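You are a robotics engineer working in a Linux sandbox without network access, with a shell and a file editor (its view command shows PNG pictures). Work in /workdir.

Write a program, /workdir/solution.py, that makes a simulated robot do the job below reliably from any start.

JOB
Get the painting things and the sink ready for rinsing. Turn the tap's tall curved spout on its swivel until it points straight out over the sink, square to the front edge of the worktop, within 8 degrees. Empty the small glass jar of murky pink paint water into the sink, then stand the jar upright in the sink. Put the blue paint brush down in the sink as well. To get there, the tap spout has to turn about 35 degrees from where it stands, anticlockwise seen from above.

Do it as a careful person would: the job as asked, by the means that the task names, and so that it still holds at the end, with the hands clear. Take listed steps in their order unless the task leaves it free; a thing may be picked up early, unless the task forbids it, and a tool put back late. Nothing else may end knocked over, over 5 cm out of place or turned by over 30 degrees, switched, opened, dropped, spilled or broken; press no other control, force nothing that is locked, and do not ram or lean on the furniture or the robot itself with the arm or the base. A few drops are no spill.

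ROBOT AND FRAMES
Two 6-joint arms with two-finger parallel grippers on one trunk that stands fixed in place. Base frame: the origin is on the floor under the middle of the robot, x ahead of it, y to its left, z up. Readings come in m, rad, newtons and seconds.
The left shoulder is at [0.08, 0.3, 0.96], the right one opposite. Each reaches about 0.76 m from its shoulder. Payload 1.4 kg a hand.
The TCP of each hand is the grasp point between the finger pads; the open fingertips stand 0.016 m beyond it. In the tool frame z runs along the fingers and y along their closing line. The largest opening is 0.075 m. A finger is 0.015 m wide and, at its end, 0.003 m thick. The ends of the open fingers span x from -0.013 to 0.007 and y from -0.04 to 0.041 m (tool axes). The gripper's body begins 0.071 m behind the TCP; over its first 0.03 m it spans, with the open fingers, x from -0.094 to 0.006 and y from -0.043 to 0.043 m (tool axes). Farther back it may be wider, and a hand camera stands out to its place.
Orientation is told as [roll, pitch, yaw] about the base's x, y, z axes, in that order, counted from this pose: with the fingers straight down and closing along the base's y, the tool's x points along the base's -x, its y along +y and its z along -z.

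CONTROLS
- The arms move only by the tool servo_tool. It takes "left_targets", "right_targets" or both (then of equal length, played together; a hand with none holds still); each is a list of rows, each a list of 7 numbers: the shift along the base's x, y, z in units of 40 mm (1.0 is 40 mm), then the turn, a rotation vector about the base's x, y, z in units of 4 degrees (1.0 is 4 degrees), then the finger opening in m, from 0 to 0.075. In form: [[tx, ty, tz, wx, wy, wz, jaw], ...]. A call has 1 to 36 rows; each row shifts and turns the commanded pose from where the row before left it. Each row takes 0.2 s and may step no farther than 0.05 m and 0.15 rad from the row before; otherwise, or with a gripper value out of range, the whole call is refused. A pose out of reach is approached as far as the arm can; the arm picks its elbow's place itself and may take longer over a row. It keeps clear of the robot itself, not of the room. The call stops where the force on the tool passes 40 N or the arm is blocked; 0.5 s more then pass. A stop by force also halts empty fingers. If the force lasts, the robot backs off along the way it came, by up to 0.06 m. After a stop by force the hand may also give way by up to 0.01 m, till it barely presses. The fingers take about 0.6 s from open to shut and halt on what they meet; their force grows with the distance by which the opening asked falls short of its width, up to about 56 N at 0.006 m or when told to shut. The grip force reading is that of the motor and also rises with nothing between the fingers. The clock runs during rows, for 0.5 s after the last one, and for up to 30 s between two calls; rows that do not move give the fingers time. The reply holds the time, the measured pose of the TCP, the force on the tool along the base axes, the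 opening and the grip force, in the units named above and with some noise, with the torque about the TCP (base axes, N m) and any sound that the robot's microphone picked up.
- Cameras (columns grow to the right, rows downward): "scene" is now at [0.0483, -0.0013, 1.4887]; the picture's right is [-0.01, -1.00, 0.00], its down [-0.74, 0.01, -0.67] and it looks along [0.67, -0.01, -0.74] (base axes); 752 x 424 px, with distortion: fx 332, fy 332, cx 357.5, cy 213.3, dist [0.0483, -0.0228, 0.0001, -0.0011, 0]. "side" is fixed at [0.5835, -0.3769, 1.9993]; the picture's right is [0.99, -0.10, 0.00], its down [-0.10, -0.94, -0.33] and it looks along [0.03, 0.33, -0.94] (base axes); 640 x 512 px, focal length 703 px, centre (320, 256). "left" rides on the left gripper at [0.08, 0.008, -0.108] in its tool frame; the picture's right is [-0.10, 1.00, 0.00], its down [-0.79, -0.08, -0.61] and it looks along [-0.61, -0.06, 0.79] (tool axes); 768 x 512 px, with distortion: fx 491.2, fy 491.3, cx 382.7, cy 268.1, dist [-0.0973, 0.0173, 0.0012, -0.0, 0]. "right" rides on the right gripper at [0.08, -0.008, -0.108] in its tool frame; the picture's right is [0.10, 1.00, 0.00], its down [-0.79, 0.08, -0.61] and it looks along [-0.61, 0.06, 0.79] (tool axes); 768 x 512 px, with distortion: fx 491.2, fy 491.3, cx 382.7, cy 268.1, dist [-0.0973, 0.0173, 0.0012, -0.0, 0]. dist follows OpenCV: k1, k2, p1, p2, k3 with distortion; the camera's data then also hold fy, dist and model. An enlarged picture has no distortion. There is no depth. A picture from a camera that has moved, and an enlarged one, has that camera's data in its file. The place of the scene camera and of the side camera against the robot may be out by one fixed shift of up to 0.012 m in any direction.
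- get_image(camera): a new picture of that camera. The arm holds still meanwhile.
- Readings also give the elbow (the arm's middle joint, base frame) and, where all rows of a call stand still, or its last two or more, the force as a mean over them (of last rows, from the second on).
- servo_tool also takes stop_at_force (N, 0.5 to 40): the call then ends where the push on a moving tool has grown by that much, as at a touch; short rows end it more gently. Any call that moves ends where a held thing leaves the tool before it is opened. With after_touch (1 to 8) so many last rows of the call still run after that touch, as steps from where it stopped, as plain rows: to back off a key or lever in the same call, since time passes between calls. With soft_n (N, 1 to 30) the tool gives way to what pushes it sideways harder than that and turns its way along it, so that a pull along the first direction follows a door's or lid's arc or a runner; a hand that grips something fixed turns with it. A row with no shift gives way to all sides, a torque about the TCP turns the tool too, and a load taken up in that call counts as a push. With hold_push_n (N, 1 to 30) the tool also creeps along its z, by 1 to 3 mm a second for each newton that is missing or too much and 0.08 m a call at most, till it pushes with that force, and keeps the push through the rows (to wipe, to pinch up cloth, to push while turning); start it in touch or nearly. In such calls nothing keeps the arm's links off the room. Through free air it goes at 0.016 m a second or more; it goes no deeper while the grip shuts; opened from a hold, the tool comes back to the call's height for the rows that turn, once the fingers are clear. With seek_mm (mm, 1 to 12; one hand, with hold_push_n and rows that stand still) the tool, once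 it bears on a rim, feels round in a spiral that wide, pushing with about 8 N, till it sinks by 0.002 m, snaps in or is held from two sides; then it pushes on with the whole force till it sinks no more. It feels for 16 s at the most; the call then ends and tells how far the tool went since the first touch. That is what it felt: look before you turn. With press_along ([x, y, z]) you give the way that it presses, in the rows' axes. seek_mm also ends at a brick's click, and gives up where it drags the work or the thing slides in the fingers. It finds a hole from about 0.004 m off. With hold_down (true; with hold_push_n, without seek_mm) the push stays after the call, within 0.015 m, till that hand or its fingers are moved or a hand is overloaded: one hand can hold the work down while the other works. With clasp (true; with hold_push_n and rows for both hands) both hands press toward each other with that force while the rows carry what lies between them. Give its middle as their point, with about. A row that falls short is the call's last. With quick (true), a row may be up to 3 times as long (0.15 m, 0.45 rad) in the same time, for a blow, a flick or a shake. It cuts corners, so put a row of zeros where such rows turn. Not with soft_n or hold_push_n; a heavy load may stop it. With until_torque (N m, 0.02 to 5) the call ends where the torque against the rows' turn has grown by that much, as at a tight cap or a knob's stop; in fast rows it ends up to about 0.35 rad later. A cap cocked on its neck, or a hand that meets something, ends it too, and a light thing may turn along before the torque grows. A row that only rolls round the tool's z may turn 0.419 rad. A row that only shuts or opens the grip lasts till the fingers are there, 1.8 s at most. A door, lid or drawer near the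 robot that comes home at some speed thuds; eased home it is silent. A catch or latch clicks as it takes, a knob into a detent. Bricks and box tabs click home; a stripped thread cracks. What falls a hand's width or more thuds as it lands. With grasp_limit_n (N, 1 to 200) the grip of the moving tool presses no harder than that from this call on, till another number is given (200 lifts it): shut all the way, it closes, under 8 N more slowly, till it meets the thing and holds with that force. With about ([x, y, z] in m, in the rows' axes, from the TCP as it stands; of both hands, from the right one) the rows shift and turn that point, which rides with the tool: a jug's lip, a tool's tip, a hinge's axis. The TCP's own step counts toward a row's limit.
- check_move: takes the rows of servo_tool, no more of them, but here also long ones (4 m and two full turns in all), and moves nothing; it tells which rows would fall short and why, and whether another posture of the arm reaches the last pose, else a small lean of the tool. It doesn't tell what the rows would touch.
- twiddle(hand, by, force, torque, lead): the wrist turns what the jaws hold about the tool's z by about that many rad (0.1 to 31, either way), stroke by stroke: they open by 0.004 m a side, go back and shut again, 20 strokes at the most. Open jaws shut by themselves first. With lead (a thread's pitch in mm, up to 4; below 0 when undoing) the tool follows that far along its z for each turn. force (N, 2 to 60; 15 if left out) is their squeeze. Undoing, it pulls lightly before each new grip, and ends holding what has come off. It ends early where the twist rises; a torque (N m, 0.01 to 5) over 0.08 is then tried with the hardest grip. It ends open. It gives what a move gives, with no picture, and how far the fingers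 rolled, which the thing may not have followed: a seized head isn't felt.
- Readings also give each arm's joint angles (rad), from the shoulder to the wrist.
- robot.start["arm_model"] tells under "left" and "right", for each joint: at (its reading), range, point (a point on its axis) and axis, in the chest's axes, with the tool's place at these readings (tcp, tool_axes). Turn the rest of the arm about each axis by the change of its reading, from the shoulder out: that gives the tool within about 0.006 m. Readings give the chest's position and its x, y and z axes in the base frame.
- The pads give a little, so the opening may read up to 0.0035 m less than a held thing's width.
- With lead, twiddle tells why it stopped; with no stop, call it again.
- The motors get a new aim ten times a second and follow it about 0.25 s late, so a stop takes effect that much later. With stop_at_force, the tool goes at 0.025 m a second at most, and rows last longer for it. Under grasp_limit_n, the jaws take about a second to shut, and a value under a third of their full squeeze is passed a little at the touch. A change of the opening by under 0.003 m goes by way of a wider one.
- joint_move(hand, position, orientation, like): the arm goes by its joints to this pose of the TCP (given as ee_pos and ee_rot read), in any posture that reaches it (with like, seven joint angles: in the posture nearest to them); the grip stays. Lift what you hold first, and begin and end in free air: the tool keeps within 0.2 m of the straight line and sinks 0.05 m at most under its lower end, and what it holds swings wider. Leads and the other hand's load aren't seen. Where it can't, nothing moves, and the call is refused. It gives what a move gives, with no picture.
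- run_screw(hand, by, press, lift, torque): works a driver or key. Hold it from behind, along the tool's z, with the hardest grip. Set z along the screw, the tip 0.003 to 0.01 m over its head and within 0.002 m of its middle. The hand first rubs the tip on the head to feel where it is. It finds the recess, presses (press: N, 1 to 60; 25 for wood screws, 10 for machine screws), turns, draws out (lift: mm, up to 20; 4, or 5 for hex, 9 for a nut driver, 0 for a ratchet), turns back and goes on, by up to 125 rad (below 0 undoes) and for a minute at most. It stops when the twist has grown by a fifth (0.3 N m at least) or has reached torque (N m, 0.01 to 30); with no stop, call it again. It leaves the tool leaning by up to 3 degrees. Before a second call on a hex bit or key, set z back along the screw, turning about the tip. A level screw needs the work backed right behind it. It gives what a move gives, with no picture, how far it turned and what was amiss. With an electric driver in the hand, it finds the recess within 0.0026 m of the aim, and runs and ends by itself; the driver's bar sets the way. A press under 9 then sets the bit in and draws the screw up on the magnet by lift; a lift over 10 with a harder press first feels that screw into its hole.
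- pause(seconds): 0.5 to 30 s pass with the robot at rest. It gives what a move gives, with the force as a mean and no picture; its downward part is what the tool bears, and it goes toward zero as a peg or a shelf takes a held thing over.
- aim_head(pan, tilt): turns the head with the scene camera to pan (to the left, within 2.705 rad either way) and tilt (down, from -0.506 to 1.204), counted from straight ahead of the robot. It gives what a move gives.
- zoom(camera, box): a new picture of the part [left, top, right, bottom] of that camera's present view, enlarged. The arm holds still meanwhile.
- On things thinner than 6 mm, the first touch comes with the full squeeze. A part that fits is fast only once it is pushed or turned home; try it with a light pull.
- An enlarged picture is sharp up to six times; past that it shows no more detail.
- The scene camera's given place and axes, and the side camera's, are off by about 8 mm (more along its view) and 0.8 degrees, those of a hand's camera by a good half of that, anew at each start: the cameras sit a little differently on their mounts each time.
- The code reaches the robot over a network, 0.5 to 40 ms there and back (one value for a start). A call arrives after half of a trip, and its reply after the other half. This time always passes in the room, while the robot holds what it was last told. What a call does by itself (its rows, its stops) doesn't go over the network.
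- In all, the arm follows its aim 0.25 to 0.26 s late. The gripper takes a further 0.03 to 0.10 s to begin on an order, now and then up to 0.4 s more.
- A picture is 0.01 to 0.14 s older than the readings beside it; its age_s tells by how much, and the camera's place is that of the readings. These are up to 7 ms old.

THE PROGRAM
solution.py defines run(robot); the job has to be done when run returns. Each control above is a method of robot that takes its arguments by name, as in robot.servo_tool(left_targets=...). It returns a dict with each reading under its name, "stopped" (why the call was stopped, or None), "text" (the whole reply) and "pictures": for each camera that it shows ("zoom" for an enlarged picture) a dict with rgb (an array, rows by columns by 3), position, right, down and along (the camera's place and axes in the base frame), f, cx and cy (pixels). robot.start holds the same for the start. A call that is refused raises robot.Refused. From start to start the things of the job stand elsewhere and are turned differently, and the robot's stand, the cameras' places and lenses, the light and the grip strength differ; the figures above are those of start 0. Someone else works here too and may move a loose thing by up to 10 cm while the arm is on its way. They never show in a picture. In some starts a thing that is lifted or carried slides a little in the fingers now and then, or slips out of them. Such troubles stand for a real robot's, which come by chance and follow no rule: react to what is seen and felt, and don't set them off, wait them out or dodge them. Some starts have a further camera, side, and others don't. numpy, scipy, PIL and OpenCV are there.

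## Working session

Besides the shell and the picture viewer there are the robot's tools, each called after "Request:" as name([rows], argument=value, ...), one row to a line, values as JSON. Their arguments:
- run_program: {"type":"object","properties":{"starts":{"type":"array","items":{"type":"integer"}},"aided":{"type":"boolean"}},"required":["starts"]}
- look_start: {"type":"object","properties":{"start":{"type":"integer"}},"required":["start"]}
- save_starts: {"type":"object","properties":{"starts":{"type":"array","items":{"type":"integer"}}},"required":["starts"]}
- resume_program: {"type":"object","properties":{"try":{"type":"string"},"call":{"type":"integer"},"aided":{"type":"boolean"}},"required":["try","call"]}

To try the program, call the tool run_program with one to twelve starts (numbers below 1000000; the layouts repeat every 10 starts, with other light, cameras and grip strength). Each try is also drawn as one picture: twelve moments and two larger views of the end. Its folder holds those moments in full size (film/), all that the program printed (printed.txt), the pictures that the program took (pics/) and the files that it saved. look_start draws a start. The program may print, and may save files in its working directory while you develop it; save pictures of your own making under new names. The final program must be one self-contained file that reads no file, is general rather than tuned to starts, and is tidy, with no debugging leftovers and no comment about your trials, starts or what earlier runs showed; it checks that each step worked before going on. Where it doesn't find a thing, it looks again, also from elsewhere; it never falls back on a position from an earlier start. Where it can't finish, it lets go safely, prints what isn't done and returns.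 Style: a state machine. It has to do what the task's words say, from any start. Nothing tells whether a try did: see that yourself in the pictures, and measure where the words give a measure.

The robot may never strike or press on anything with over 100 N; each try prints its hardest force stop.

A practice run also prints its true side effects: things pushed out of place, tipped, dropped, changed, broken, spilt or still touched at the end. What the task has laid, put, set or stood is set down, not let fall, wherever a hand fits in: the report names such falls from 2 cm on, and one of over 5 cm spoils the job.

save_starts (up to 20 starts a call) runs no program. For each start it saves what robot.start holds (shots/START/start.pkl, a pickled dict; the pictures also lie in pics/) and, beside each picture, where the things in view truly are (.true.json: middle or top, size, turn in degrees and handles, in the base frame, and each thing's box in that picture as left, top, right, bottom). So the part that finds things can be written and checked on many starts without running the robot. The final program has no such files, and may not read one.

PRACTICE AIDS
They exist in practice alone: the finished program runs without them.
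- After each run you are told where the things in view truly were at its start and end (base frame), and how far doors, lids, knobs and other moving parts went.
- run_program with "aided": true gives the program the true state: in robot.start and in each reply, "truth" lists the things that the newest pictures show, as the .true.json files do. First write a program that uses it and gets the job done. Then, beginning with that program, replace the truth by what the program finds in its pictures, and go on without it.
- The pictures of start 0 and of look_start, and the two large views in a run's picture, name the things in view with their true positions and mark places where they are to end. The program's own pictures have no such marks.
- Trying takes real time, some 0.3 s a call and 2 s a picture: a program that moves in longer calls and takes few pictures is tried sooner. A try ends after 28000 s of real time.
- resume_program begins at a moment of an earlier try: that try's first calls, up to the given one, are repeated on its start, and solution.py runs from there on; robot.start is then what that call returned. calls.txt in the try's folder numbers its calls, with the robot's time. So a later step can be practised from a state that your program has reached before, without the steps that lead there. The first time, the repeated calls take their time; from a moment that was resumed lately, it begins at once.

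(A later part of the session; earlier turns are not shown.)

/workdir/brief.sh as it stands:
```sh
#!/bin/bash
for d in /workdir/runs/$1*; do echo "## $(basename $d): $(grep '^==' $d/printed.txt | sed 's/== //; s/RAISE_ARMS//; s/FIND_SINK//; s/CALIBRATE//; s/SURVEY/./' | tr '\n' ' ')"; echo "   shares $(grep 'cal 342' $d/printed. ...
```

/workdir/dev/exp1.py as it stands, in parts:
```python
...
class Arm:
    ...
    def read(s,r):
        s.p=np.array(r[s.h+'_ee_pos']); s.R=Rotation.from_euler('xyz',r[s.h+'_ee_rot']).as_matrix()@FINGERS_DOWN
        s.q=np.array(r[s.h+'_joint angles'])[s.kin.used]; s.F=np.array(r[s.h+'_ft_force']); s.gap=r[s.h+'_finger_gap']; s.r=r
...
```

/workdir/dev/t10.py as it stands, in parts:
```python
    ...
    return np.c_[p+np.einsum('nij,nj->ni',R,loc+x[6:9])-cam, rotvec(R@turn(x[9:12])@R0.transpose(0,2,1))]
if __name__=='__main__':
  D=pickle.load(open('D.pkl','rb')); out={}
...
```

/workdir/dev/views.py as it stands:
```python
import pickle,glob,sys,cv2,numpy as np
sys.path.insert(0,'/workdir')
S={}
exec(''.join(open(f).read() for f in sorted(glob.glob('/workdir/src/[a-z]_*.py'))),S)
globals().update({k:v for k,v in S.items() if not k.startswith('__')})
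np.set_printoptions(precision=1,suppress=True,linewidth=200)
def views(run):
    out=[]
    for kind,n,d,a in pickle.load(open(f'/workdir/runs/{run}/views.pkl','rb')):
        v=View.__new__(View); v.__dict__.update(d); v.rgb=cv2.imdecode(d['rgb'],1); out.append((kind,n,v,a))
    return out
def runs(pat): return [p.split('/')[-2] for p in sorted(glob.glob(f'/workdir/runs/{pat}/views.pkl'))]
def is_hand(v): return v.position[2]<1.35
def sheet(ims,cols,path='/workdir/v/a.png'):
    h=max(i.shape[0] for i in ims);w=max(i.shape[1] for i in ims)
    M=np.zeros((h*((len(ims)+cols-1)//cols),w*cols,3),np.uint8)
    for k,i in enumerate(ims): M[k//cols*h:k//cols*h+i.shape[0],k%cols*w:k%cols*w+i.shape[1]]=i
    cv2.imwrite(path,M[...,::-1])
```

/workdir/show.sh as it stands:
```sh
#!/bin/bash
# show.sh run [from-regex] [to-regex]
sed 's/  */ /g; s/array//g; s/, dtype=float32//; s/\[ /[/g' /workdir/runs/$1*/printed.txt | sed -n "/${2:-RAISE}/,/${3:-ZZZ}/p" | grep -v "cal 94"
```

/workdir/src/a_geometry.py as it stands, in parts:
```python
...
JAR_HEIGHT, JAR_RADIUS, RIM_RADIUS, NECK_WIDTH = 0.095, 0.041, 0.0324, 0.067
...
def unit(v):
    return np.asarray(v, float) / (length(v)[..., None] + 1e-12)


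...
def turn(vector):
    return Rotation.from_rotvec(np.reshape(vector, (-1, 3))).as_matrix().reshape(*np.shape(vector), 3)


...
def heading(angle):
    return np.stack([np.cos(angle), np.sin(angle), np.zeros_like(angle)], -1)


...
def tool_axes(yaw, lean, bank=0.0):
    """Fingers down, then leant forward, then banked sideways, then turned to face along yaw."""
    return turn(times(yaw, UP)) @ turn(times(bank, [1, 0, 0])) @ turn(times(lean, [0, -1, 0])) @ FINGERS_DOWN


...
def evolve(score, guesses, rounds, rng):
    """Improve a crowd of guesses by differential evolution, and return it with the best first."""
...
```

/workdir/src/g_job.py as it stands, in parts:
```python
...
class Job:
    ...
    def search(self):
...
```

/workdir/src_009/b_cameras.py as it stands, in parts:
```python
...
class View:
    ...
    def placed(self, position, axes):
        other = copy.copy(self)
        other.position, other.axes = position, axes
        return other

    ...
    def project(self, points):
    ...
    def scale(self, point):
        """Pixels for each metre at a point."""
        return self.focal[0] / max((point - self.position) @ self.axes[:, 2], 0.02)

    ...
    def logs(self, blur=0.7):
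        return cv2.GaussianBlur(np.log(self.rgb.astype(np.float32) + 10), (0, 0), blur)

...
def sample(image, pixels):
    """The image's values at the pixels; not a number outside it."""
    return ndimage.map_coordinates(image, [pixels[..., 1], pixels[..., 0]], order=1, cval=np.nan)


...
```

Request:
run_program(starts=[1,21,28,32,33,34,35,36,37,38,39,40])

```text
start 1: the program ran to its end; ended at 281 s after 125 calls; force stops 0; side effects: none; picture: runs/011_start1/film.png
truly, at the start (base frame, m): tap spout middle [0.798, -0.255, 1.182], turned to -35.0 degrees (shut 0.0, open 60.0); rinse jar middle [0.352, -0.273, 0.958], turned -169.0 degrees; sink bowl middle [0.629, -0.3, 0.752], turned -90.0 degrees; sink bowl inside top [0.627, -0.3, 0.74], turned -90.0 degrees; blue wash brush middle [0.451, -0.015, 0.914], turned -3.0 degrees; mug middle [0.55, 0.288, 0.957], turned -60.0 degrees; tap lever middle [0.862, -0.36, 0.982], turned to 0.0 degrees (shut 0.0, open 40.0); plug middle [0.856, -0.11, 0.926], turned -90.0 degrees; water jug middle [0.65, 0.438, 1.015], turned -90.0 degrees
truly, at the end (base frame, m): tap spout middle [0.784, -0.299, 1.182], turned to -0.8 degrees (shut 0.0, open 60.0); rinse jar middle [0.726, -0.421, 0.788], turned 162.0 degrees; sink bowl middle [0.629, -0.3, 0.752], turned -90.0 degrees; sink bowl inside top [0.627, -0.3, 0.74], turned -90.0 degrees; blue wash brush middle [0.612, -0.22, 0.744], turned 74.0 degrees; mug middle [0.55, 0.288, 0.957], turned -60.0 degrees
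truly, parts that move: tap spout turns from 0 (shut) to 60 (open) degrees: -35 at the start, -35 to -0.8 on the way, -0.8 at the end; tap lever turns from 0 (shut) to 40 (open) degrees: 0 at the start, 0 to 0 on the way, 0 at the end; left sink cupboard door turns from 0 (shut) to 94 (open) degrees: 0 at the start, 0 to 0 on the way, 0 at the end

start 21: the program ran to its end; ended at 261 s after 117 calls; force stops 0; side effects: none; picture: runs/011_start21/film.png
truly, at the start (base frame, m): tap spout middle [0.798, -0.255, 1.182], turned to -35.0 degrees (shut 0.0, open 60.0); rinse jar middle [0.352, -0.273, 0.958], turned -169.0 degrees; sink bowl middle [0.629, -0.3, 0.752], turned -90.0 degrees; sink bowl inside top [0.627, -0.3, 0.74], turned -90.0 degrees; blue wash brush middle [0.451, -0.015, 0.914], turned -3.0 degrees; mug middle [0.55, 0.288, 0.957], turned -60.0 degrees; tap lever middle [0.862, -0.36, 0.982], turned to 0.0 degrees (shut 0.0, open 40.0); plug middle [0.856, -0.11, 0.926], turned -90.0 degrees; water jug middle [0.65, 0.438, 1.015], turned -90.0 degrees
truly, at the end (base frame, m): tap spout middle [0.784, -0.3, 1.182], turned to -0.3 degrees (shut 0.0, open 60.0); rinse jar middle [0.731, -0.418, 0.788], turned 164.0 degrees; sink bowl middle [0.629, -0.3, 0.752], turned -90.0 degrees; sink bowl inside top [0.627, -0.3, 0.74], turned -90.0 degrees; blue wash brush middle [0.613, -0.358, 0.744], turned -73.0 degrees; mug middle [0.55, 0.288, 0.957], turned -60.0 degrees
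truly, parts that move: tap spout turns from 0 (shut) to 60 (open) degrees: -35 at the start, -35 to -0.3 on the way, -0.3 at the end; tap lever turns from 0 (shut) to 40 (open) degrees: 0 at the start, 0 to 0 on the way, 0 at the end; right sink cupboard door turns from 0 (shut) to 94 (open) degrees: 0 at the start, 0 to 0 on the way, 0 at the end

start 28: the program ran to its end; ended at 304 s after 132 calls; force stops 0; side effects: none; picture: runs/011_start28/film.png
truly, at the start (base frame, m): tap spout middle [0.848, -0.055, 1.182], turned to -35.0 degrees (shut 0.0, open 60.0); rinse jar middle [0.409, -0.195, 0.958], turned 16.0 degrees; sink bowl middle [0.679, -0.1, 0.752], turned -90.0 degrees; sink bowl inside top [0.677, -0.1, 0.74], turned -90.0 degrees; blue wash brush middle [0.43, 0.015, 0.914], turned -90.0 degrees; mug middle [0.6, 0.395, 0.957], turned -60.0 degrees
truly, at the end (base frame, m): tap spout middle [0.834, -0.098, 1.182], turned to -1.3 degrees (shut 0.0, open 60.0); rinse jar middle [0.73, -0.222, 0.788], turned -6.0 degrees; sink bowl middle [0.679, -0.1, 0.752], turned -90.0 degrees; sink bowl inside top [0.677, -0.1, 0.74], turned -90.0 degrees; blue wash brush middle [0.644, -0.098, 0.744], turned -90.0 degrees; mug middle [0.6, 0.395, 0.957], turned -60.0 degrees
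truly, parts that move: tap spout turns from 0 (shut) to 60 (open) degrees: -35 at the start, -35.5 to -1.3 on the way, -1.3 at the end; tap lever turns from 0 (shut) to 40 (open) degrees: 0 at the start, 0 to 0 on the way, 0 at the end; right sink cupboard door turns from 0 (shut) to 94 (open) degrees: 0 at the start, 0 to 0 on the way, 0 at the end; left sink cupboard door turns from 0 (shut) to 94 (open) degrees: 0 at the start, 0 to 0 on the way, 0 at the end

start 32: the program ran to its end; ended at 249 s after 103 calls; force stops 0; side effects: rinse jar tipped; rinse jar was dropped, not set down; picture: runs/011_start32/film.png
truly, at the start (base frame, m): tap spout middle [0.848, -0.055, 1.182], turned to -35.0 degrees (shut 0.0, open 60.0); rinse jar middle [0.41, -0.279, 0.958], turned -82.0 degrees; sink bowl middle [0.679, -0.1, 0.752], turned -90.0 degrees; sink bowl inside top [0.677, -0.1, 0.74], turned -90.0 degrees; blue wash brush middle [0.413, -0.124, 0.914], turned -79.0 degrees; mug middle [0.6, 0.261, 0.957], turned -60.0 degrees; water jug middle [0.7, 0.411, 1.015], turned -90.0 degrees
truly, at the end (base frame, m): tap spout middle [0.834, -0.095, 1.182], turned to -3.5 degrees (shut 0.0, open 60.0); rinse jar middle [0.6, -0.237, 0.781], turned -83.0 degrees; sink bowl middle [0.679, -0.1, 0.752], turned -90.0 degrees; sink bowl inside top [0.677, -0.1, 0.74], turned -90.0 degrees; blue wash brush middle [0.413, -0.124, 0.914], turned -79.0 degrees
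truly, parts that move: tap spout turns from 0 (shut) to 60 (open) degrees: -35 at the start, -35 to -3.5 on the way, -3.5 at the end; tap lever turns from 0 (shut) to 40 (open) degrees: 0 at the start, 0 to 0 on the way, 0 at the end

start 33: the program ran to its end; ended at 263 s after 114 calls; force stops 0; side effects: none; picture: runs/011_start33/film.png
truly, at the start (base frame, m): tap spout middle [0.848, -0.255, 1.182], turned to -35.0 degrees (shut 0.0, open 60.0); rinse jar middle [0.41, -0.103, 0.958], turned 41.0 degrees; sink bowl middle [0.679, -0.3, 0.752], turned -90.0 degrees; sink bowl inside top [0.677, -0.3, 0.74], turned -90.0 degrees; blue wash brush middle [0.551, 0.075, 0.914], turned 57.0 degrees; mug middle [0.6, 0.404, 0.957], turned -60.0 degrees; cupboard door middle [0.411, 0.428, 0.515], turned to 0.0 degrees (shut 0.0, open 94.0)
truly, at the end (base frame, m): tap spout middle [0.834, -0.298, 1.182], turned to -1.5 degrees (shut 0.0, open 60.0); rinse jar middle [0.749, -0.417, 0.788], turned 1.0 degrees; sink bowl middle [0.679, -0.3, 0.752], turned -90.0 degrees; sink bowl inside top [0.677, -0.3, 0.74], turned -90.0 degrees; blue wash brush middle [0.717, -0.217, 0.744], turned 30.0 degrees
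truly, parts that move: tap spout turns from 0 (shut) to 60 (open) degrees: -35 at the start, -35 to -1.5 on the way, -1.5 at the end; cupboard door turns from 0 (shut) to 94 (open) degrees: 0 at the start, 0 to 0 on the way, 0 at the end; tap lever turns from 0 (shut) to 40 (open) degrees: 0 at the start, 0 to 0 on the way, 0 at the end

start 34: the program ran to its end; ended at 266 s after 118 calls; force stops 0; side effects: none; picture: runs/011_start34/film.png
truly, at the start (base frame, m): tap spout middle [0.848, 0.045, 1.182], turned to -35.0 degrees (shut 0.0, open 60.0); rinse jar middle [0.401, 0.133, 0.958], turned 176.0 degrees; sink bowl middle [0.679, 0.0, 0.752], turned -90.0 degrees; sink bowl inside top [0.677, 0.0, 0.74], turned -90.0 degrees; blue wash brush middle [0.526, 0.372, 0.914], turned 18.0 degrees
truly, at the end (base frame, m): tap spout middle [0.834, 0.002, 1.182], turned to -1.4 degrees (shut 0.0, open 60.0); rinse jar middle [0.725, 0.116, 0.788], turned -150.0 degrees; sink bowl middle [0.679, 0.0, 0.752], turned -90.0 degrees; sink bowl inside top [0.677, 0.0, 0.74], turned -90.0 degrees; blue wash brush middle [0.642, 0.029, 0.744], turned -90.0 degrees
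truly, parts that move: tap spout turns from 0 (shut) to 60 (open) degrees: -35 at the start, -35 to -1.4 on the way, -1.4 at the end; tap lever turns from 0 (shut) to 40 (open) degrees: 0 at the start, 0 to 0 on the way, 0 at the end; left sink cupboard door turns from 0 (shut) to 94 (open) degrees: 0 at the start, 0 to 0 on the way, 0 at the end

start 35: the program ran to its end; ended at 361 s after 158 calls; force stops 0; side effects: rinse jar was dropped, not set down; picture: runs/011_start35/film.png
truly, at the start (base frame, m): tap spout middle [0.848, -0.055, 1.182], turned to -35.0 degrees (shut 0.0, open 60.0); rinse jar middle [0.406, -0.089, 0.958], turned 104.0 degrees; sink bowl middle [0.679, -0.1, 0.752], turned -90.0 degrees; sink bowl inside top [0.677, -0.1, 0.74], turned -90.0 degrees; blue wash brush middle [0.436, 0.225, 0.914], turned 179.0 degrees; mug middle [0.6, 0.519, 0.957], turned -60.0 degrees
truly, at the end (base frame, m): tap spout middle [0.834, -0.097, 1.182], turned to -1.9 degrees (shut 0.0, open 60.0); rinse jar middle [0.746, -0.135, 0.788], turned 84.0 degrees; sink bowl middle [0.679, -0.1, 0.752], turned -90.0 degrees; sink bowl inside top [0.677, -0.1, 0.74], turned -90.0 degrees; blue wash brush middle [0.64, -0.097, 0.744], turned 90.0 degrees; mug middle [0.6, 0.519, 0.957], turned -60.0 degrees
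truly, parts that move: tap spout turns from 0 (shut) to 60 (open) degrees: -35 at the start, -35 to -1.9 on the way, -1.9 at the end; tap lever turns from 0 (shut) to 40 (open) degrees: 0 at the start, 0 to 0 on the way, 0 at the end; left sink cupboard door turns from 0 (shut) to 94 (open) degrees: 0 at the start, 0 to 0 on the way, 0 at the end; right sink cupboard door turns from 0 (shut) to 94 (open) degrees: 0 at the start, 0 to 0 on the way, 0 at the end

start 36: the program ran to its end; ended at 264 s after 116 calls; force stops 0; side effects: none; picture: runs/011_start36/film.png
truly, at the start (base frame, m): tap spout middle [0.798, -0.205, 1.182], turned to -35.0 degrees (shut 0.0, open 60.0); rinse jar middle [0.353, -0.218, 0.958], turned 97.0 degrees; sink bowl middle [0.629, -0.25, 0.752], turned -90.0 degrees; sink bowl inside top [0.627, -0.25, 0.74], turned -90.0 degrees; blue wash brush middle [0.371, 0.052, 0.914], turned 108.0 degrees; mug middle [0.55, 0.369, 0.957], turned -60.0 degrees; tap lever middle [0.862, -0.31, 0.982], turned to 0.0 degrees (shut 0.0, open 40.0); water jug middle [0.65, 0.519, 1.015], turned -90.0 degrees; plug middle [0.856, -0.06, 0.926], turned -90.0 degrees
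truly, at the end (base frame, m): tap spout middle [0.784, -0.248, 1.182], turned to -1.4 degrees (shut 0.0, open 60.0); rinse jar middle [0.759, -0.385, 0.788], turned 58.0 degrees; sink bowl middle [0.629, -0.25, 0.752], turned -90.0 degrees; sink bowl inside top [0.627, -0.25, 0.74], turned -90.0 degrees; blue wash brush middle [0.584, -0.243, 0.744], turned 87.0 degrees; mug middle [0.55, 0.369, 0.957], turned -60.0 degrees
truly, parts that move: tap spout turns from 0 (shut) to 60 (open) degrees: -35 at the start, -35 to -1.4 on the way, -1.4 at the end; tap lever turns from 0 (shut) to 40 (open) degrees: 0 at the start, 0 to 0 on the way, 0 at the end; right sink cupboard door turns from 0 (shut) to 94 (open) degrees: 0 at the start, 0 to 0 on the way, 0 at the end; left sink cupboard door turns from 0 (shut) to 94 (open) degrees: 0 at the start, 0 to 0 on the way, 0 at the end

start 37: the program ran to its end; ended at 278 s after 121 calls; force stops 0; side effects: none; picture: runs/011_start37/film.png
truly, at the start (base frame, m): tap spout middle [0.848, 0.045, 1.182], turned to -35.0 degrees (shut 0.0, open 60.0); rinse jar middle [0.404, -0.12, 0.958], turned 33.0 degrees; sink bowl middle [0.679, 0.0, 0.752], turned -90.0 degrees; sink bowl inside top [0.677, 0.0, 0.74], turned -90.0 degrees; blue wash brush middle [0.401, 0.04, 0.914], turned -74.0 degrees; mug middle [0.6, 0.41, 0.957], turned -60.0 degrees
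truly, at the end (base frame, m): tap spout middle [0.834, 0.003, 1.182], turned to -2.1 degrees (shut 0.0, open 60.0); rinse jar middle [0.729, -0.093, 0.788], turned 23.0 degrees; sink bowl middle [0.679, 0.0, 0.752], turned -90.0 degrees; sink bowl inside top [0.677, 0.0, 0.74], turned -90.0 degrees; blue wash brush middle [0.642, 0.0, 0.744], turned -90.0 degrees; mug middle [0.6, 0.41, 0.957], turned -60.0 degrees
truly, parts that move: tap spout turns from 0 (shut) to 60 (open) degrees: -35 at the start, -35 to -2.1 on the way, -2.1 at the end; tap lever turns from 0 (shut) to 40 (open) degrees: 0 at the start, 0 to 0 on the way, 0 at the end; right sink cupboard door turns from 0 (shut) to 94 (open) degrees: 0 at the start, 0 to 0 on the way, 0 at the end; left sink cupboard door turns from 0 (shut) to 94 (open) degrees: 0 at the start, 0 to 0 on the way, 0 at the end

start 38: the program ran to its end; ended at 275 s after 120 calls; force stops 0; side effects: spilled 3 ml or g; rinse jar was dropped, not set down; something was spilt; picture: runs/011_start38/film.png
truly, at the start (base frame, m): tap spout middle [0.848, -0.055, 1.182], turned to -35.0 degrees (shut 0.0, open 60.0); rinse jar middle [0.409, -0.195, 0.958], turned 16.0 degrees; sink bowl middle [0.679, -0.1, 0.752], turned -90.0 degrees; sink bowl inside top [0.677, -0.1, 0.74], turned -90.0 degrees; blue wash brush middle [0.43, 0.015, 0.914], turned -90.0 degrees; mug middle [0.6, 0.395, 0.957], turned -60.0 degrees
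truly, at the end (base frame, m): tap spout middle [0.834, -0.098, 1.182], turned to -1.3 degrees (shut 0.0, open 60.0); rinse jar middle [0.586, -0.261, 0.788], turned -143.0 degrees; sink bowl middle [0.679, -0.1, 0.752], turned -90.0 degrees; sink bowl inside top [0.677, -0.1, 0.74], turned -90.0 degrees; blue wash brush middle [0.642, -0.048, 0.744], turned -90.0 degrees; mug middle [0.6, 0.395, 0.957], turned -60.0 degrees
truly, parts that move: tap spout turns from 0 (shut) to 60 (open) degrees: -35 at the start, -35 to -1.3 on the way, -1.3 at the end; tap lever turns from 0 (shut) to 40 (open) degrees: 0 at the start, 0 to 0 on the way, 0 at the end; left sink cupboard door turns from 0 (shut) to 94 (open) degrees: 0 at the start, 0 to 0 on the way, 0 at the end

start 39: the program ran to its end; ended at 257 s after 113 calls; force stops 0; side effects: none; picture: runs/011_start39/film.png
truly, at the start (base frame, m): tap spout middle [0.798, -0.205, 1.182], turned to -35.0 degrees (shut 0.0, open 60.0); rinse jar middle [0.355, -0.263, 0.958], turned -91.0 degrees; sink bowl middle [0.629, -0.25, 0.752], turned -90.0 degrees; sink bowl inside top [0.627, -0.25, 0.74], turned -90.0 degrees; blue wash brush middle [0.38, -0.117, 0.914], turned -90.0 degrees; mug middle [0.55, 0.262, 0.957], turned -60.0 degrees; tap lever middle [0.862, -0.31, 0.982], turned to 0.0 degrees (shut 0.0, open 40.0); water jug middle [0.65, 0.413, 1.015], turned -90.0 degrees; plug middle [0.856, -0.06, 0.926], turned -90.0 degrees
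truly, at the end (base frame, m): tap spout middle [0.784, -0.25, 1.182], turned to 0.0 degrees (shut 0.0, open 60.0); rinse jar middle [0.725, -0.369, 0.788], turned -116.0 degrees; sink bowl middle [0.629, -0.25, 0.752], turned -90.0 degrees; sink bowl inside top [0.627, -0.25, 0.74], turned -90.0 degrees; blue wash brush middle [0.616, -0.192, 0.744], turned -106.0 degrees; mug middle [0.55, 0.262, 0.957], turned -60.0 degrees
truly, parts that move: tap spout turns from 0 (shut) to 60 (open) degrees: -35 at the start, -35 to -0 on the way, 0 at the end; tap lever turns from 0 (shut) to 40 (open) degrees: 0 at the start, 0 to 0 on the way, 0 at the end; left sink cupboard door turns from 0 (shut) to 94 (open) degrees: 0 at the start, 0 to 0 on the way, 0 at the end

start 40: the program ran to its end; ended at 277 s after 119 calls; force stops 0; side effects: none; picture: runs/011_start40/film.png
truly, at the start (base frame, m): tap spout middle [0.848, -0.155, 1.182], turned to -35.0 degrees (shut 0.0, open 60.0); rinse jar middle [0.409, -0.11, 0.958], turned 170.0 degrees; sink bowl middle [0.679, -0.2, 0.752], turned -90.0 degrees; sink bowl inside top [0.677, -0.2, 0.74], turned -90.0 degrees; blue wash brush middle [0.404, 0.121, 0.914], turned -69.0 degrees; mug middle [0.6, 0.391, 0.957], turned -60.0 degrees; cupboard door middle [0.411, 0.528, 0.515], turned to 0.0 degrees (shut 0.0, open 94.0)
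truly, at the end (base frame, m): tap spout middle [0.834, -0.199, 1.182], turned to -0.6 degrees (shut 0.0, open 60.0); rinse jar middle [0.756, -0.324, 0.788], turned 116.0 degrees; sink bowl middle [0.679, -0.2, 0.752], turned -90.0 degrees; sink bowl inside top [0.677, -0.2, 0.74], turned -90.0 degrees; blue wash brush middle [0.637, -0.198, 0.744], turned -90.0 degrees
truly, parts that move: tap spout turns from 0 (shut) to 60 (open) degrees: -35 at the start, -35 to -0.6 on the way, -0.6 at the end; cupboard door turns from 0 (shut) to 94 (open) degrees: 0 at the start, 0 to 0 on the way, 0 at the end; tap lever turns from 0 (shut) to 40 (open) degrees: 0 at the start, 0 to 0 on the way, 0 at the end; right sink cupboard door turns from 0 (shut) to 94 (open) degrees: 0 at the start, 0 to 0 on the way, 0 at the end; left sink cupboard door turns from 0 (shut) to 94 (open) degrees: 0 at the start, 0 to 0 on the way, 0 at the end
```

```bash
cd /workdir && bash brief.sh 011 | grep -v shares | cut -c1-170; cat > dev/held.py <<'E'
import sys,re,glob
for d in sorted(glob.glob(f'/workdir/runs/{sys.argv[1]}*')):
    L=open(d+'/printed.txt').read().split('\n'); out=[]; gap=None; on=False
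    for l in L:
        if 'PICK_JAR' in l: on=True; out.append('||')
        if 'SURVEY' in l: on=False
        if not on: continue
        m=re.search(r'gap ([\d.]+) ([\d.]+)',l)
        if m: gap=m[1]; f=m[2]
        m=re.findall(r'\[([^\]]*)\]',l)
        if ' rim ' in l: out.append('d('+' '.join(m[1].replace(',',' ').split())+')' if m else 'None')
        if 'held (' in l or 'held None' in l: out.append(gap+('('+' '.join(m[0].replace(',',' ').split())+')'+m[1][:2] if m else ' None'))
    print(d[-7:],f,' '.join(out))
E
python dev/held.py 011; bash show.sh 011_start35 PICK_JAR SURVEY | cut -c1-150
```

```text
## 011_start1:   .  .  . TURN_SPOUT . PICK_JAR EMPTY_JAR STAND_JAR . PICK_BRUSH LAY_BRUSH . 
## 011_start21:   .  .  . TURN_SPOUT . PICK_JAR EMPTY_JAR STAND_JAR . PICK_BRUSH LAY_BRUSH . 
#84 t196 r {'right hand out of reach, approached as far as the arm can': "row 1 (row 1: the arm can't take that pose from this posture; short by 0.0 m
## 011_start28:   .  .  . TURN_SPOUT . TURN_SPOUT . PICK_JAR EMPTY_JAR STAND_JAR . PICK_BRUSH LAY_BRUSH . 
## 011_start32:   .  .  . TURN_SPOUT . PICK_JAR EMPTY_JAR RECOVER . SEARCH GIVE_UP 
EMPTY_JAR: stopped in row 22 (right hand): the held thing left the tool; the commanded pose is now the measured one
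Not seen to be done: empty the jar into the sink; stand the jar in the sink; put the brush in the sink
#67 t167 r {'heard': 'thud'}
## 011_start33:   .  .  . TURN_SPOUT . PICK_JAR EMPTY_JAR STAND_JAR . PICK_BRUSH LAY_BRUSH . 
## 011_start34:   .  .  . TURN_SPOUT . PICK_JAR EMPTY_JAR STAND_JAR . PICK_BRUSH LAY_BRUSH . 
## 011_start35:   .  .  . TURN_SPOUT . TURN_SPOUT . PICK_JAR EMPTY_JAR STAND_JAR RECOVER . PICK_BRUSH LAY_BRUSH . PICK_BRUSH LAY_BRUSH . 
STAND_JAR: stopped in row 11 (right hand): the held thing left the tool; the commanded pose is now the measured one
#94 t237 r {'heard': 'thud'}
## 011_start36:   .  .  . TURN_SPOUT . PICK_JAR EMPTY_JAR STAND_JAR . PICK_BRUSH LAY_BRUSH . 
## 011_start37:   .  .  . TURN_SPOUT . PICK_JAR EMPTY_JAR STAND_JAR . PICK_BRUSH LAY_BRUSH . 
## 011_start38:   .  .  . TURN_SPOUT . TURN_SPOUT . PICK_JAR EMPTY_JAR RECOVER . PICK_BRUSH LAY_BRUSH . 
EMPTY_JAR: stopped in row 21 (right hand): the held thing left the tool; the commanded pose is now the measured one
#83 t202 r {'heard': 'thud'}
## 011_start39:   .  .  . TURN_SPOUT . PICK_JAR EMPTY_JAR STAND_JAR . PICK_BRUSH LAY_BRUSH . 
## 011_start40:   .  .  . TURN_SPOUT . PICK_JAR EMPTY_JAR STAND_JAR . PICK_BRUSH LAY_BRUSH . 
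_start1 0.1 || d(-0.9 4.4 1.3) d(4.8 -1.2 0.5) 65.8(-3. 0.5 4.)55 64.7(4.9 0.7 6.)62 64.7(3.9 -6.1 -3.8)22 64.6(11.5 -0.4 8.1)30 64.6(5.1 0.8 6.)60 65.1(16.3 0.2 -0.2)46 65.1(20.1 0.2 0.9)57 65.1(18.3 0.5 0.5)59
start21 0.0 || d(0.9 1.8 0.2) d(5.1 -0. 4.5) 65.3(4.7 0.7 4.5)50 65.3(-0.6 1.7 3.3)58 65.2(-4.3 -4.1 -7.)23 65.0(-2.1 -4. -0.2)21 64.7(10.1 1.5 2.2)33 64.7(10.1 1.2 2.1)27 64.7(10.1 1.1 2.1)30 64.7(10.6 1.3 2.2)29
start28 0.1 || d(-2.5 1.4 2.3) d(4.5 0.9 2.6) 65.2(7.1 -0. 3.3)56 65.2(8.2 -0. 3.4)61 65.2(11.1 -1.3 4.)25 65.0(0.9 3.3 -0.6)26 65.0(7.7 -0. 3.4)57 65.0(12.5 -0.3 4.1)55 65.0(15.7 0.7 4.5)45 65.0(15.4 0.6 4.5)43
start32 0.0 || d(-0.5 0.5 -1.6) d(1.2 -1.8 3.6) 66.6(13.5 0.2 4.1)57
start33 0.2 || d(-0.2 0.9 -0.8) d(3.7 1.8 2.4) 65.6(9.2 -0. 7.5)38 65.6(0.4 -1. 5.)63 65.6(8. 0.3 7.2)39 65.7(9.7 0.3 7.5)31 65.7(0.6 -0.9 5.)61 65.7(2.4 1.1 5.4)58 65.7(-0. 1.6 4.9)55 65.7(3.6 1. 5.7)55
start34 0.1 || d(-1.2 -0.3 2.1) d(5.2 -4.8 4.) 65.2(-2.2 1.8 3.8)52 65.2(-4. 0.6 3.3)51 65.2(8.8 -0.1 7.3)37 64.7(10.7 -0.5 7.6)37 64.7(1.4 -0.8 5.)53 64.7(-1.2 -1.2 4.2)57 64.7(-1.3 -1.3 3.9)49 64.7(-1.4 -1.3 3.9)48
start35 0.0 || d(1.1 2.9 1.9) d(2.3 1.8 5.) 65.0(22.5 -0.1 -1.4)68 65.0(30.1 -1.5 -0.1)68 65.0(18.8 -0.3 -1.1)25 64.6 None 64.6(30.6 -1.4 0.)65
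start36 0.0 || d(1. 2.8 1.1) d(1.4 -0.1 4.8) 65.7(-1.5 -0.2 1.4)55 65.7(0.2 -0.4 1.9)50 65.7(1.6 -1.9 2.1)27 65.1(2.2 5.2 -4.3)43 65.1(2.7 5.8 -4.4)35 65.1(2. 6.4 -4.7)41 65.1(2.1 6.4 -4.6)37 65.1(4.3 5.1 -4.4)37
start37 0.0 || d(-4.4 1.2 1.1) d(4. 0.7 2.4) 65.3(6. -0. 5.2)59 65.3(1.6 1.5 4.6)50 65.3(-11.9 -8.3 3.)25 65.2(17.4 -1.9 -8.6)21 65.0(6.8 -1.9 2.6)25 65.0(12.9 -4.9 -14.3)27 65.0(-11.2 -4.5 -0.1)21 65.0(-10.2 -4.8 0.1)22
start38 0.0 || d(-0.6 1.3 1.4) d(1.9 -0.7 3.1) 64.9(48.8 -2.1 -2.)31
start39 0.1 || d(0. 3.5 -0.4) d(1.5 -1.2 4.3) 65.6(-2. 0.1 2.)50 65.6(-2.9 -0.1 1.9)53 65.6(11.3 0. 5.7)32 65.6(11.9 0.1 5.9)36 65.6(-2.4 -0. 2.)50 65.6(-2.6 0.6 1.8)49 65.6(-3.9 0.1 1.6)45 65.6(-3.9 0.1 1.6)45
start40 0.1 || d(-2.4 4.9 -0.3) d(1.1 -0.4 5.3) 66.0(2.8 -0.9 3.5)60 66.0(3.2 -0.9 3.6)62 66.0(12.9 -0.4 6.2)31 65.5 None 65.6(12. 1. 3.5)29 65.1(9.3 1.2 2.7)24 65.1(9.5 1.4 2.6)26 65.1(9.8 1.5 2.6)26
== PICK_JAR
 choose take the jar right 1.93 -0.22 lean 26 bank 0
 #73 t185 r at [-291.4 -2.7 1063.6] miss [-2.2 -3.3 -2.4] qlag [-1449 -904 615 23 10 25] ++--++ F [-3 -3 -3] gap 74.6 0.1 
 #74 rim (([-270.8, 13.5, 1006.9]), ([1.1, 2.9, 1.9]), ([86.6]))
 #75 t192 r at [-313.5 -11.4 1000.5] miss [0.6 0. -2.4] qlag [-20 636 -1187 1205 -29 0] +-+-+- F [3 1 1] gap 74.6 0.0 
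 #76 rim (([-268.5, 15.3, 1011.9]), ([2.3, 1.8, 5. ]), ([80.1]))
 #77 t196 r at [-270.9 13.1 1007.8] miss [-2.4 -2.2 -5. ] qlag [9 -217 175 26 7 0] -+---- F [-3 -2 -2] gap 74.6 0.2 
 #78 t198 r at [-269. 14.5 1008.6] miss [-0.5 -0.9 0.7] qlag [1 -2 -11 9 0 -2] -++--- F [-1 -1 2] gap 74.6 0.0 
 #79 t199 r at [-268.6 14.2 1008.8] miss [-0.1 -1.2 0.9] qlag [3 2 4 -10 1 -3] -++--- F [0 0 2] gap 65.1 60.5 
 #80 t202 r at [-268.1 14.7 1031. ] miss [0.4 -0.7 -8.8] qlag [1 29 118 -62 -2 -1] ---+-- F [-1 -1 -6] gap 65.0 58.9 
 held (([22.5, -0.1, -1.4]), ([68.5]))
 #82 t204 r at [-268.7 14.2 1038. ] miss [-0.2 -1.1 -1.9] qlag [3 0 -3 0 5 1] +--+-- F [0 0 -3] gap 65.0 58.7 
== EMPTY_JAR
 #83 t212 r at [-82.1 -4.4 1022.1] miss [-0.5 0.9 46.1] qlag [392 -798 891 -306 806 502] -++--- F [3 0 0] gap 65.0 58.5 
 #84 t214 r at [-81.2 -4.6 983. ] miss [0.4 0.7 7. ] qlag [-2 -6 -121 143 -8 -2] -++--- F [0 1 -1] gap 65.0 58.8 
 held (([30.1, -1.5, -0.1]), ([68.8]))
 #86 t218 r at [-83.4 3.4 1003.5] miss [0.1 1.6 2.6] qlag [-247 -42 344 -501 -765 449] ++-++- F [-6 -3 -6] gap 65.0 58.6 
 held (([18.8, -0.3, -1.1]), ([25.3]))
 #88 t225 r at [-91.6 39.7 1008. ] miss [2.3 -1.1 -0.8] qlag [-310 -292 -20 287 -1212 729] +++-+- F [2 2 -1] gap 64.6 57.8 
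 held None
 #92 t233 r at [-80.4 -5.3 968. ] miss [1.3 0. -8. ] qlag [561 322 -342 208 1985 -1193] -++--+ F [5 2 -1] gap 64.6 57.8 
 held (([30.6, -1.4, 0. ]), ([65.3]))
== STAND_JAR
 #94 t237 r at [32.9 -79. 1026.7] miss [-43.4 41.8 115.8] qlag [33 -156 354 85 -550 -322] -+--++ F [11 2 2] gap 0.0 46.1 stopped in row 11 (right hand
STAND_JAR: stopped in row 11 (right hand): the held thing left the tool; the commanded pose is now the measured one
== RECOVER
 #95 t238 r at [32.9 -79.1 1027.2] miss [0. -0.1 0.5] qlag [1 0 0 1 4 0] -+--++ F [4 1 0] gap 75.1 0.0 
 #96 t241 r at [2.6 -84.3 1120.4] miss [1.7 1.6 -1.3] qlag [3 91 221 -311 4 0] ---+-- F [-2 0 -1] gap 75.1 0.0 
== SURVEY
```

```bash
cd /workdir/dev && cat > t33.py <<'E'
from views import *
ims=[]
for r in sys.argv[1:]:
    vs=[x for x in views(r) if x[0]=='held']
    for k in (0,1,4):
        if k>=len(vs): continue
        im=cv2.resize(vs[k][2].rgb[:400,150:650],None,fx=0.66,fy=0.66,interpolation=cv2.INTER_AREA)
        cv2.putText(im,f'{r[9:]} {k}',(2,15),0,0.5,(255,0,0)); ims.append(im)
sheet(ims,4)
E
python t33.py 011_start35 011_start38 011_start32 011_start39 011_start1
```

```text
(no output)
```

View /workdir/v/a.png

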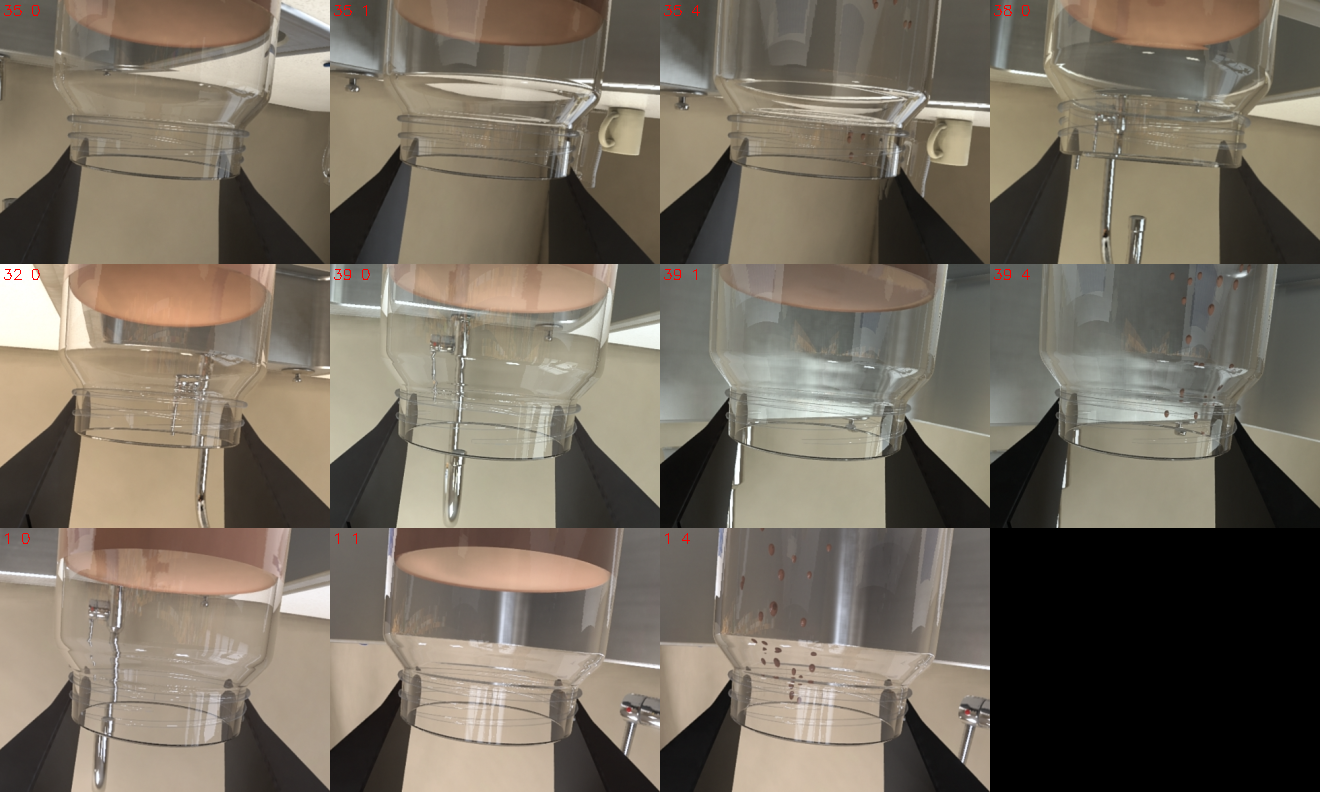

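```bash
cd /workdir && cp solution.py dev/sol_011.py; cat > dev/exp_lift.py <<'E'
import numpy as np
np.set_printoptions(precision=1, suppress=True)
def run(robot):
    def say(tag, r):
        t=[t for t in robot.get_image(camera='right').get('truth', []) if 'jar' in str(t)]
        p=np.array(r['right_ee_pos'])*1e3
        print(tag, r['t'], p, np.degrees(r['right_ee_rot']), 'gap', r['right_finger_gap'], r['right_gripper_force'], t and (np.array(t[0]['centre'])*1e3, np.array(t[0]['centre'])*1e3-p, t[0].get('tilt'), t[0]['yaw']))
    def go(d, jaw, n=5, **k):
        return robot.servo_tool(right_targets=[[*(np.array(d)/40/max(n-2,1)),0,0,0,jaw]]*(n-2)+[[0]*6+[jaw]]*2, **k)
    say('start', robot.start)
    say('close', go([0,0,0], 0.0, grasp_limit_n=200))
    for k in range(5): say('lift', go([0,0,12], 0.0, 4))
    for k in range(4): say('wait', go([0,0,0], 0.0, 20))
    print(' '*2500)
E
cp dev/exp_lift.py solution.py; bash show.sh 011_start38 PICK_JAR RECOVER | sed 's/qlag.*F/F/' | cut -c1-150;  bash show.sh 011_start32 PICK_JAR RECOVER | sed 's/qlag.*F/F/' | cut -c1-150
```

```text
== PICK_JAR
 choose take the jar right 1.94 -0.22 lean 26 bank 0
 #72 t178 r at [-291.7 -103.8 1065.8] miss [-3.3 -2.6 -0.2] F [-3 -2 -3] gap 75.1 0.0 
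 #73 rim (([-269.6, -94.8, 1006.4]), ([-0.6, 1.3, 1.4]), ([92.8]))
 #74 t184 r at [-317.6 -106.5 1002.3] miss [0.3 1.2 -0.1] F [3 0 1] gap 75.1 0.1 
 #75 rim (([-267.6, -95.5, 1009.5]), ([1.9, -0.7, 3.1]), ([64.3]))
 #76 t188 r at [-272.4 -96.1 1007. ] miss [-4.7 -0.6 -3.5] F [-4 0 -2] gap 75.1 0.0 
 #77 t190 r at [-268.1 -95.2 1007.7] miss [-0.5 0.3 2.2] F [-1 0 0] gap 75.1 0.1 
 #78 t191 r at [-267.9 -95.3 1007.3] miss [-0.3 0.2 1.8] F [-1 0 2] gap 75.1 0.1 
 #79 t193 r at [-267.2 -95.2 1005.9] miss [0.4 0.3 0.4] F [1 1 2] gap 75.1 0.0 
 #80 t195 r at [-267. -95.5 1005.9] miss [0.6 0. 0.4] F [0 0 2] gap 65.0 54.7 
 #81 t198 r at [-268.2 -95. 1031.6] miss [-0.6 0.5 -5.9] F [0 -1 -6] gap 64.9 55.2 
 held (([48.8, -2.1, -2. ]), ([31.]))
== EMPTY_JAR
 #83 t202 r at [-134.7 -103.2 1049.5] miss [-44.7 7.2 73.4] F [0 -1 0] gap 0.1 42.1 stopped in row 21 (right hand): the held thing left the tool; the 
EMPTY_JAR: stopped in row 21 (right hand): the held thing left the tool; the commanded pose is now the measured one
== RECOVER
== PICK_JAR
 choose take the jar right 1.93 -0.22 lean 26 bank 0
 #57 t145 r at [-289. -184.1 1065.5] miss [-1.8 -1.7 -0.5] F [-1 0 0] gap 74.6 0.1 
 #58 rim (([-267.8, -180.2, 1003.4]), ([-0.5, 0.5, -1.6]), ([93.7]))
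 #59 t150 r at [-317.3 -184.7 999.1] miss [0.2 -0.2 -0.3] F [2 1 2] gap 74.6 0.0 
 #60 rim (([-266.6, -182. , 1007. ]), ([1.2, -1.8, 3.6]), ([57.7]))
 #61 t155 r at [-270.1 -182.8 1002.9] miss [-3.5 -0.8 -5.1] F [-2 -1 -2] gap 74.6 0.1 
 #62 t156 r at [-266.6 -182.8 1005.1] miss [0. -0.8 2.1] F [-1 -1 3] gap 74.6 0.1 
 #63 t158 r at [-266.7 -182.1 1003.2] miss [-0.1 -0.1 0.2] F [1 0 1] gap 74.6 0.1 
 #64 t160 r at [-266.2 -181.6 1003.1] miss [0.3 0.4 0.1] F [1 -1 3] gap 66.6 58.1 
 #65 t163 r at [-265.5 -182.1 1031.6] miss [1.1 -0.1 -3.3] F [1 -1 -3] gap 66.6 57.3 
 held (([13.5, 0.2, 4.1]), ([57.2]))
== EMPTY_JAR
 #67 t167 r at [-150.7 -93.9 1053.2] miss [-49.6 -46.3 77.1] F [6 3 2] gap 0.1 43.4 stopped in row 22 (right hand): the held thing left the tool; the 
EMPTY_JAR: stopped in row 22 (right hand): the held thing left the tool; the commanded pose is now the measured one
== RECOVER
```

Request:
resume_program(try="011_start35", call=78, aided=true)

```text
start 35: the program ran to its end; ended at 224 s after 21 calls; force stops 0; side effects: rinse jar is still touched; picture: runs/012_start35/film.png
truly, at the start (base frame, m): tap spout middle [0.848, -0.055, 1.182], turned to -35.0 degrees (shut 0.0, open 60.0); rinse jar middle [0.406, -0.089, 0.958], turned 104.0 degrees; sink bowl middle [0.679, -0.1, 0.752], turned -90.0 degrees; sink bowl inside top [0.677, -0.1, 0.74], turned -90.0 degrees; blue wash brush middle [0.436, 0.225, 0.914], turned 179.0 degrees; mug middle [0.6, 0.519, 0.957], turned -60.0 degrees
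truly, at the end (base frame, m): tap spout middle [0.834, -0.097, 1.182], turned to -1.9 degrees (shut 0.0, open 60.0); rinse jar middle [0.395, -0.095, 0.981], turned 106.0 degrees; sink bowl middle [0.679, -0.1, 0.752], turned -90.0 degrees; sink bowl inside top [0.677, -0.1, 0.74], turned -90.0 degrees; blue wash brush middle [0.436, 0.225, 0.914], turned 179.0 degrees; mug middle [0.6, 0.519, 0.957], turned -60.0 degrees
truly, parts that move: tap spout turns from 0 (shut) to 60 (open) degrees: -35 at the start, -35 to -1.9 on the way, -1.9 at the end; tap lever turns from 0 (shut) to 40 (open) degrees: 0 at the start, 0 to 0 on the way, 0 at the end
```

```bash
cd /workdir && cat runs/012*/printed.txt | sed 's/array//g; s/  */ /g'
```

```text
start 197.5 [ 407.4 -82.9 1014. ] [ -4.2 -65.5 36.1] gap 0.0748 0.1 (([406., -89., 958.]), ([ -1.4, -6.1, -56. ]), 0, 104.0)
close 199.3 [ 407.8 -83.2 1014.2] [ -4.1 -65.6 35.9] gap 0.0651 60.1 (([406., -89., 958.]), ([ -1.8, -5.8, -56.2]), 0, 104.0)
lift 200.6 [ 406.9 -83.5 1015.3] [ -4. -64.6 35.8] gap 0.0651 60.1 (([404., -90., 958.]), ([ -2.9, -6.5, -57.3]), 1, 104.0)
lift 202.0 [ 403.8 -85.7 1016.4] [ -3.7 -62.4 35.6] gap 0.0651 60.0 (([399., -93., 960.]), ([ -4.8, -7.3, -56.4]), 3, 104.0)
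lift 203.4 [ 400.1 -87.6 1017.5] [ -3.5 -60.3 35.4] gap 0.0651 60.2 (([394., -96., 961.]), ([ -6.1, -8.4, -56.5]), 5, 104.0)
lift 204.7 [ 399.7 -88.5 1027.2] [ -3.4 -59.7 35.3] gap 0.0651 59.1 (([393., -96., 966.]), ([ -6.7, -7.5, -61.2]), 3, 106.0)
lift 206.1 [ 400.7 -88. 1039.3] [ -3.4 -59.8 35.3] gap 0.0651 59.2 (([395., -95., 979.]), ([ -5.7, -7. , -60.3]), 3, 106.0)
wait 210.7 [ 400.8 -87.9 1039.8] [ -3.4 -59.8 35.3] gap 0.0651 59.2 (([395., -95., 979.]), ([ -5.8, -7.1, -60.8]), 3, 106.0)
wait 215.2 [ 400.9 -87.8 1040.6] [ -3.4 -59.9 35.3] gap 0.0651 59.2 (([395., -95., 980.]), ([ -5.9, -7.2, -60.6]), 3, 106.0)
wait 219.8 [ 401. -87.8 1041. ] [ -3.4 -59.9 35.3] gap 0.0651 58.6 (([395., -95., 980.]), ([ -6. , -7.2, -61. ]), 2, 106.0)
wait 224.4 [ 401. -87.7 1041.4] [ -3.4 -60. 35.4] gap 0.0651 59.1 (([395., -95., 981.]), ([ -6. , -7.3, -60.4]), 2, 106.0)
 
```

```bash
cd /workdir/dev && cat > t34.py <<'E'
from views import *
def fit_held(v,p,R,axis):
    lean=np.arccos(-axis[2]); U=tool_axes(0.0,lean)
    w=v.placed(U@R.T@(v.position-p),U@R.T@v.axes)
    rng=np.random.default_rng(0); scale=w.scale(np.zeros(3))
    circle=RIM_RADIUS*heading(np.linspace(0,2*np.pi,40,endpoint=False))
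    sp=np.array([0.008,0.002,0.012,0.05,0.2])
    g=rng.uniform(-1,1,(3000,5))
    for blur,rounds,keep in ((0.001,0,300),(0.0006,10,150),(0.0003,25,1)):
        image,width=w.logs(max(blur*scale,0.6))[...,0],max((0.0015+2*blur)*scale,2)
        def score(G):
            q=G*sp
            px=w.project(q[:,None,:3]+circle@np.swapaxes(turn(np.c_[q[:,3:],0*q[:,0]]),-1,-2))
            ac=width*unit(np.roll(px,1,1)-np.roll(px,-1,1))[...,::-1]*[1,-1]
            dip=np.minimum(sample(image,px+ac),sample(image,px-ac))-sample(image,px)
            return np.tanh(np.maximum(np.nan_to_num(dip),-0.02)/0.15).mean(1)-0.02*(G**2).sum(1)
        g=evolve(score,g,rounds,rng)[:keep]
    q=g[0]*sp
    near=q[:3]+turn(np.r_[q[3:],0])@[-RIM_RADIUS,0,0]
    return q,score(g)[0],w.project(near)[1],lean
if __name__=='__main__':
  for r in runs(sys.argv[1]):
    out=[]
    for _,n,v,a in [x for x in views(r) if x[0]=='held']:
        q,s,row,lean=fit_held(v,*a); out.append(f'[{q[0]*1e3:.0f} {q[2]*1e3:.1f} {np.degrees(q[4]):.0f}° {s*100:.0f} r{row:.0f}]')
    print(r[9:],round(np.degrees(lean)),''.join(out))
E
OMP_NUM_THREADS=1 python t34.py '011*'
```

```text
1 64 [9 7.4 2° 64 r330][11 7.8 2° 70 r328][6 -7.8 -8° 38 r241][1 4.9 -1° 32 r326][11 7.8 2° 65 r328][15 0.3 -2° 57 r284][16 0.2 -1° 65 r285][16 0.2 -1° 66 r285]
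21 64 [7 5.2 2° 62 r320][11 6.1 2° 69 r319][4 1.7 4° 24 r314][4 5.9 -6° 21 r308][13 6.1 -6° 67 r297][13 6.0 -6° 55 r297][13 6.0 -6° 54 r297][13 6.0 -6° 54 r297]
28 58 [10 3.6 1° 60 r293][15 4.3 1° 68 r294][6 -15.6 1° 50 r208][8 -2.2 -4° 42 r255][9 7.9 -8° 63 r290][9 7.9 -8° 55 r290][7 7.9 -8° 41 r290][10 8.2 -8° 47 r290]
32 58 [14 4.1 1° 64 r275]
33 64 [4 5.5 1° 39 r300][6 6.4 2° 68 r303][8 6.9 1° 47 r302][10 8.5 -2° 31 r299][6 6.4 1° 66 r302][10 7.1 2° 69 r302][10 7.2 2° 67 r302][10 7.3 2° 68 r302]
34 64 [11 7.1 2° 65 r316][6 5.9 2° 62 r316][5 6.9 -2° 42 r313][10 6.9 1° 36 r313][10 6.9 2° 62 r316][10 6.8 2° 72 r315][9 6.7 2° 65 r316][9 6.8 2° 64 r315]
35 64 [13 -3.0 -1° 67 r268][14 -2.8 -2° 57 r267][9 -3.2 -2° 32 r270][5 -3.3 -10° 19 r253][13 -3.0 -2° 57 r266]
36 64 [8 3.6 2° 67 r312][7 3.4 2° 60 r313][5 2.9 1° 31 r310][-8 -5.3 0° 57 r285][-2 -4.4 1° 48 r287][-6 -5.1 1° 47 r285][-6 -5.2 1° 49 r285][-6 -5.3 1° 50 r285]
37 58 [8 5.4 1° 65 r309][13 6.1 1° 64 r309][7 5.2 1° 18 r309][2 -9.1 -2° 23 r239][5 6.4 -8° 48 r293][4 7.7 -9° 37 r297][10 7.3 -9° 44 r292][11 7.3 -9° 43 r292]
38 58 [1 -3.6 -3° 48 r242]
39 64 [11 4.8 2° 61 r296][5 3.5 1° 62 r294][11 6.4 -2° 34 r293][6 3.6 1° 44 r293][10 4.6 2° 57 r295][10 4.7 2° 64 r295][11 4.8 2° 62 r295][13 5.1 2° 60 r295]
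40 64 [12 5.4 2° 65 r279][4 3.7 1° 64 r277][6 4.3 -0° 32 r276][10 6.6 -9° 20 r262][7 7.8 -11° 63 r263][13 8.5 -11° 63 r263][12 8.9 -11° 54 r264][13 9.1 -11° 58 r264]
```

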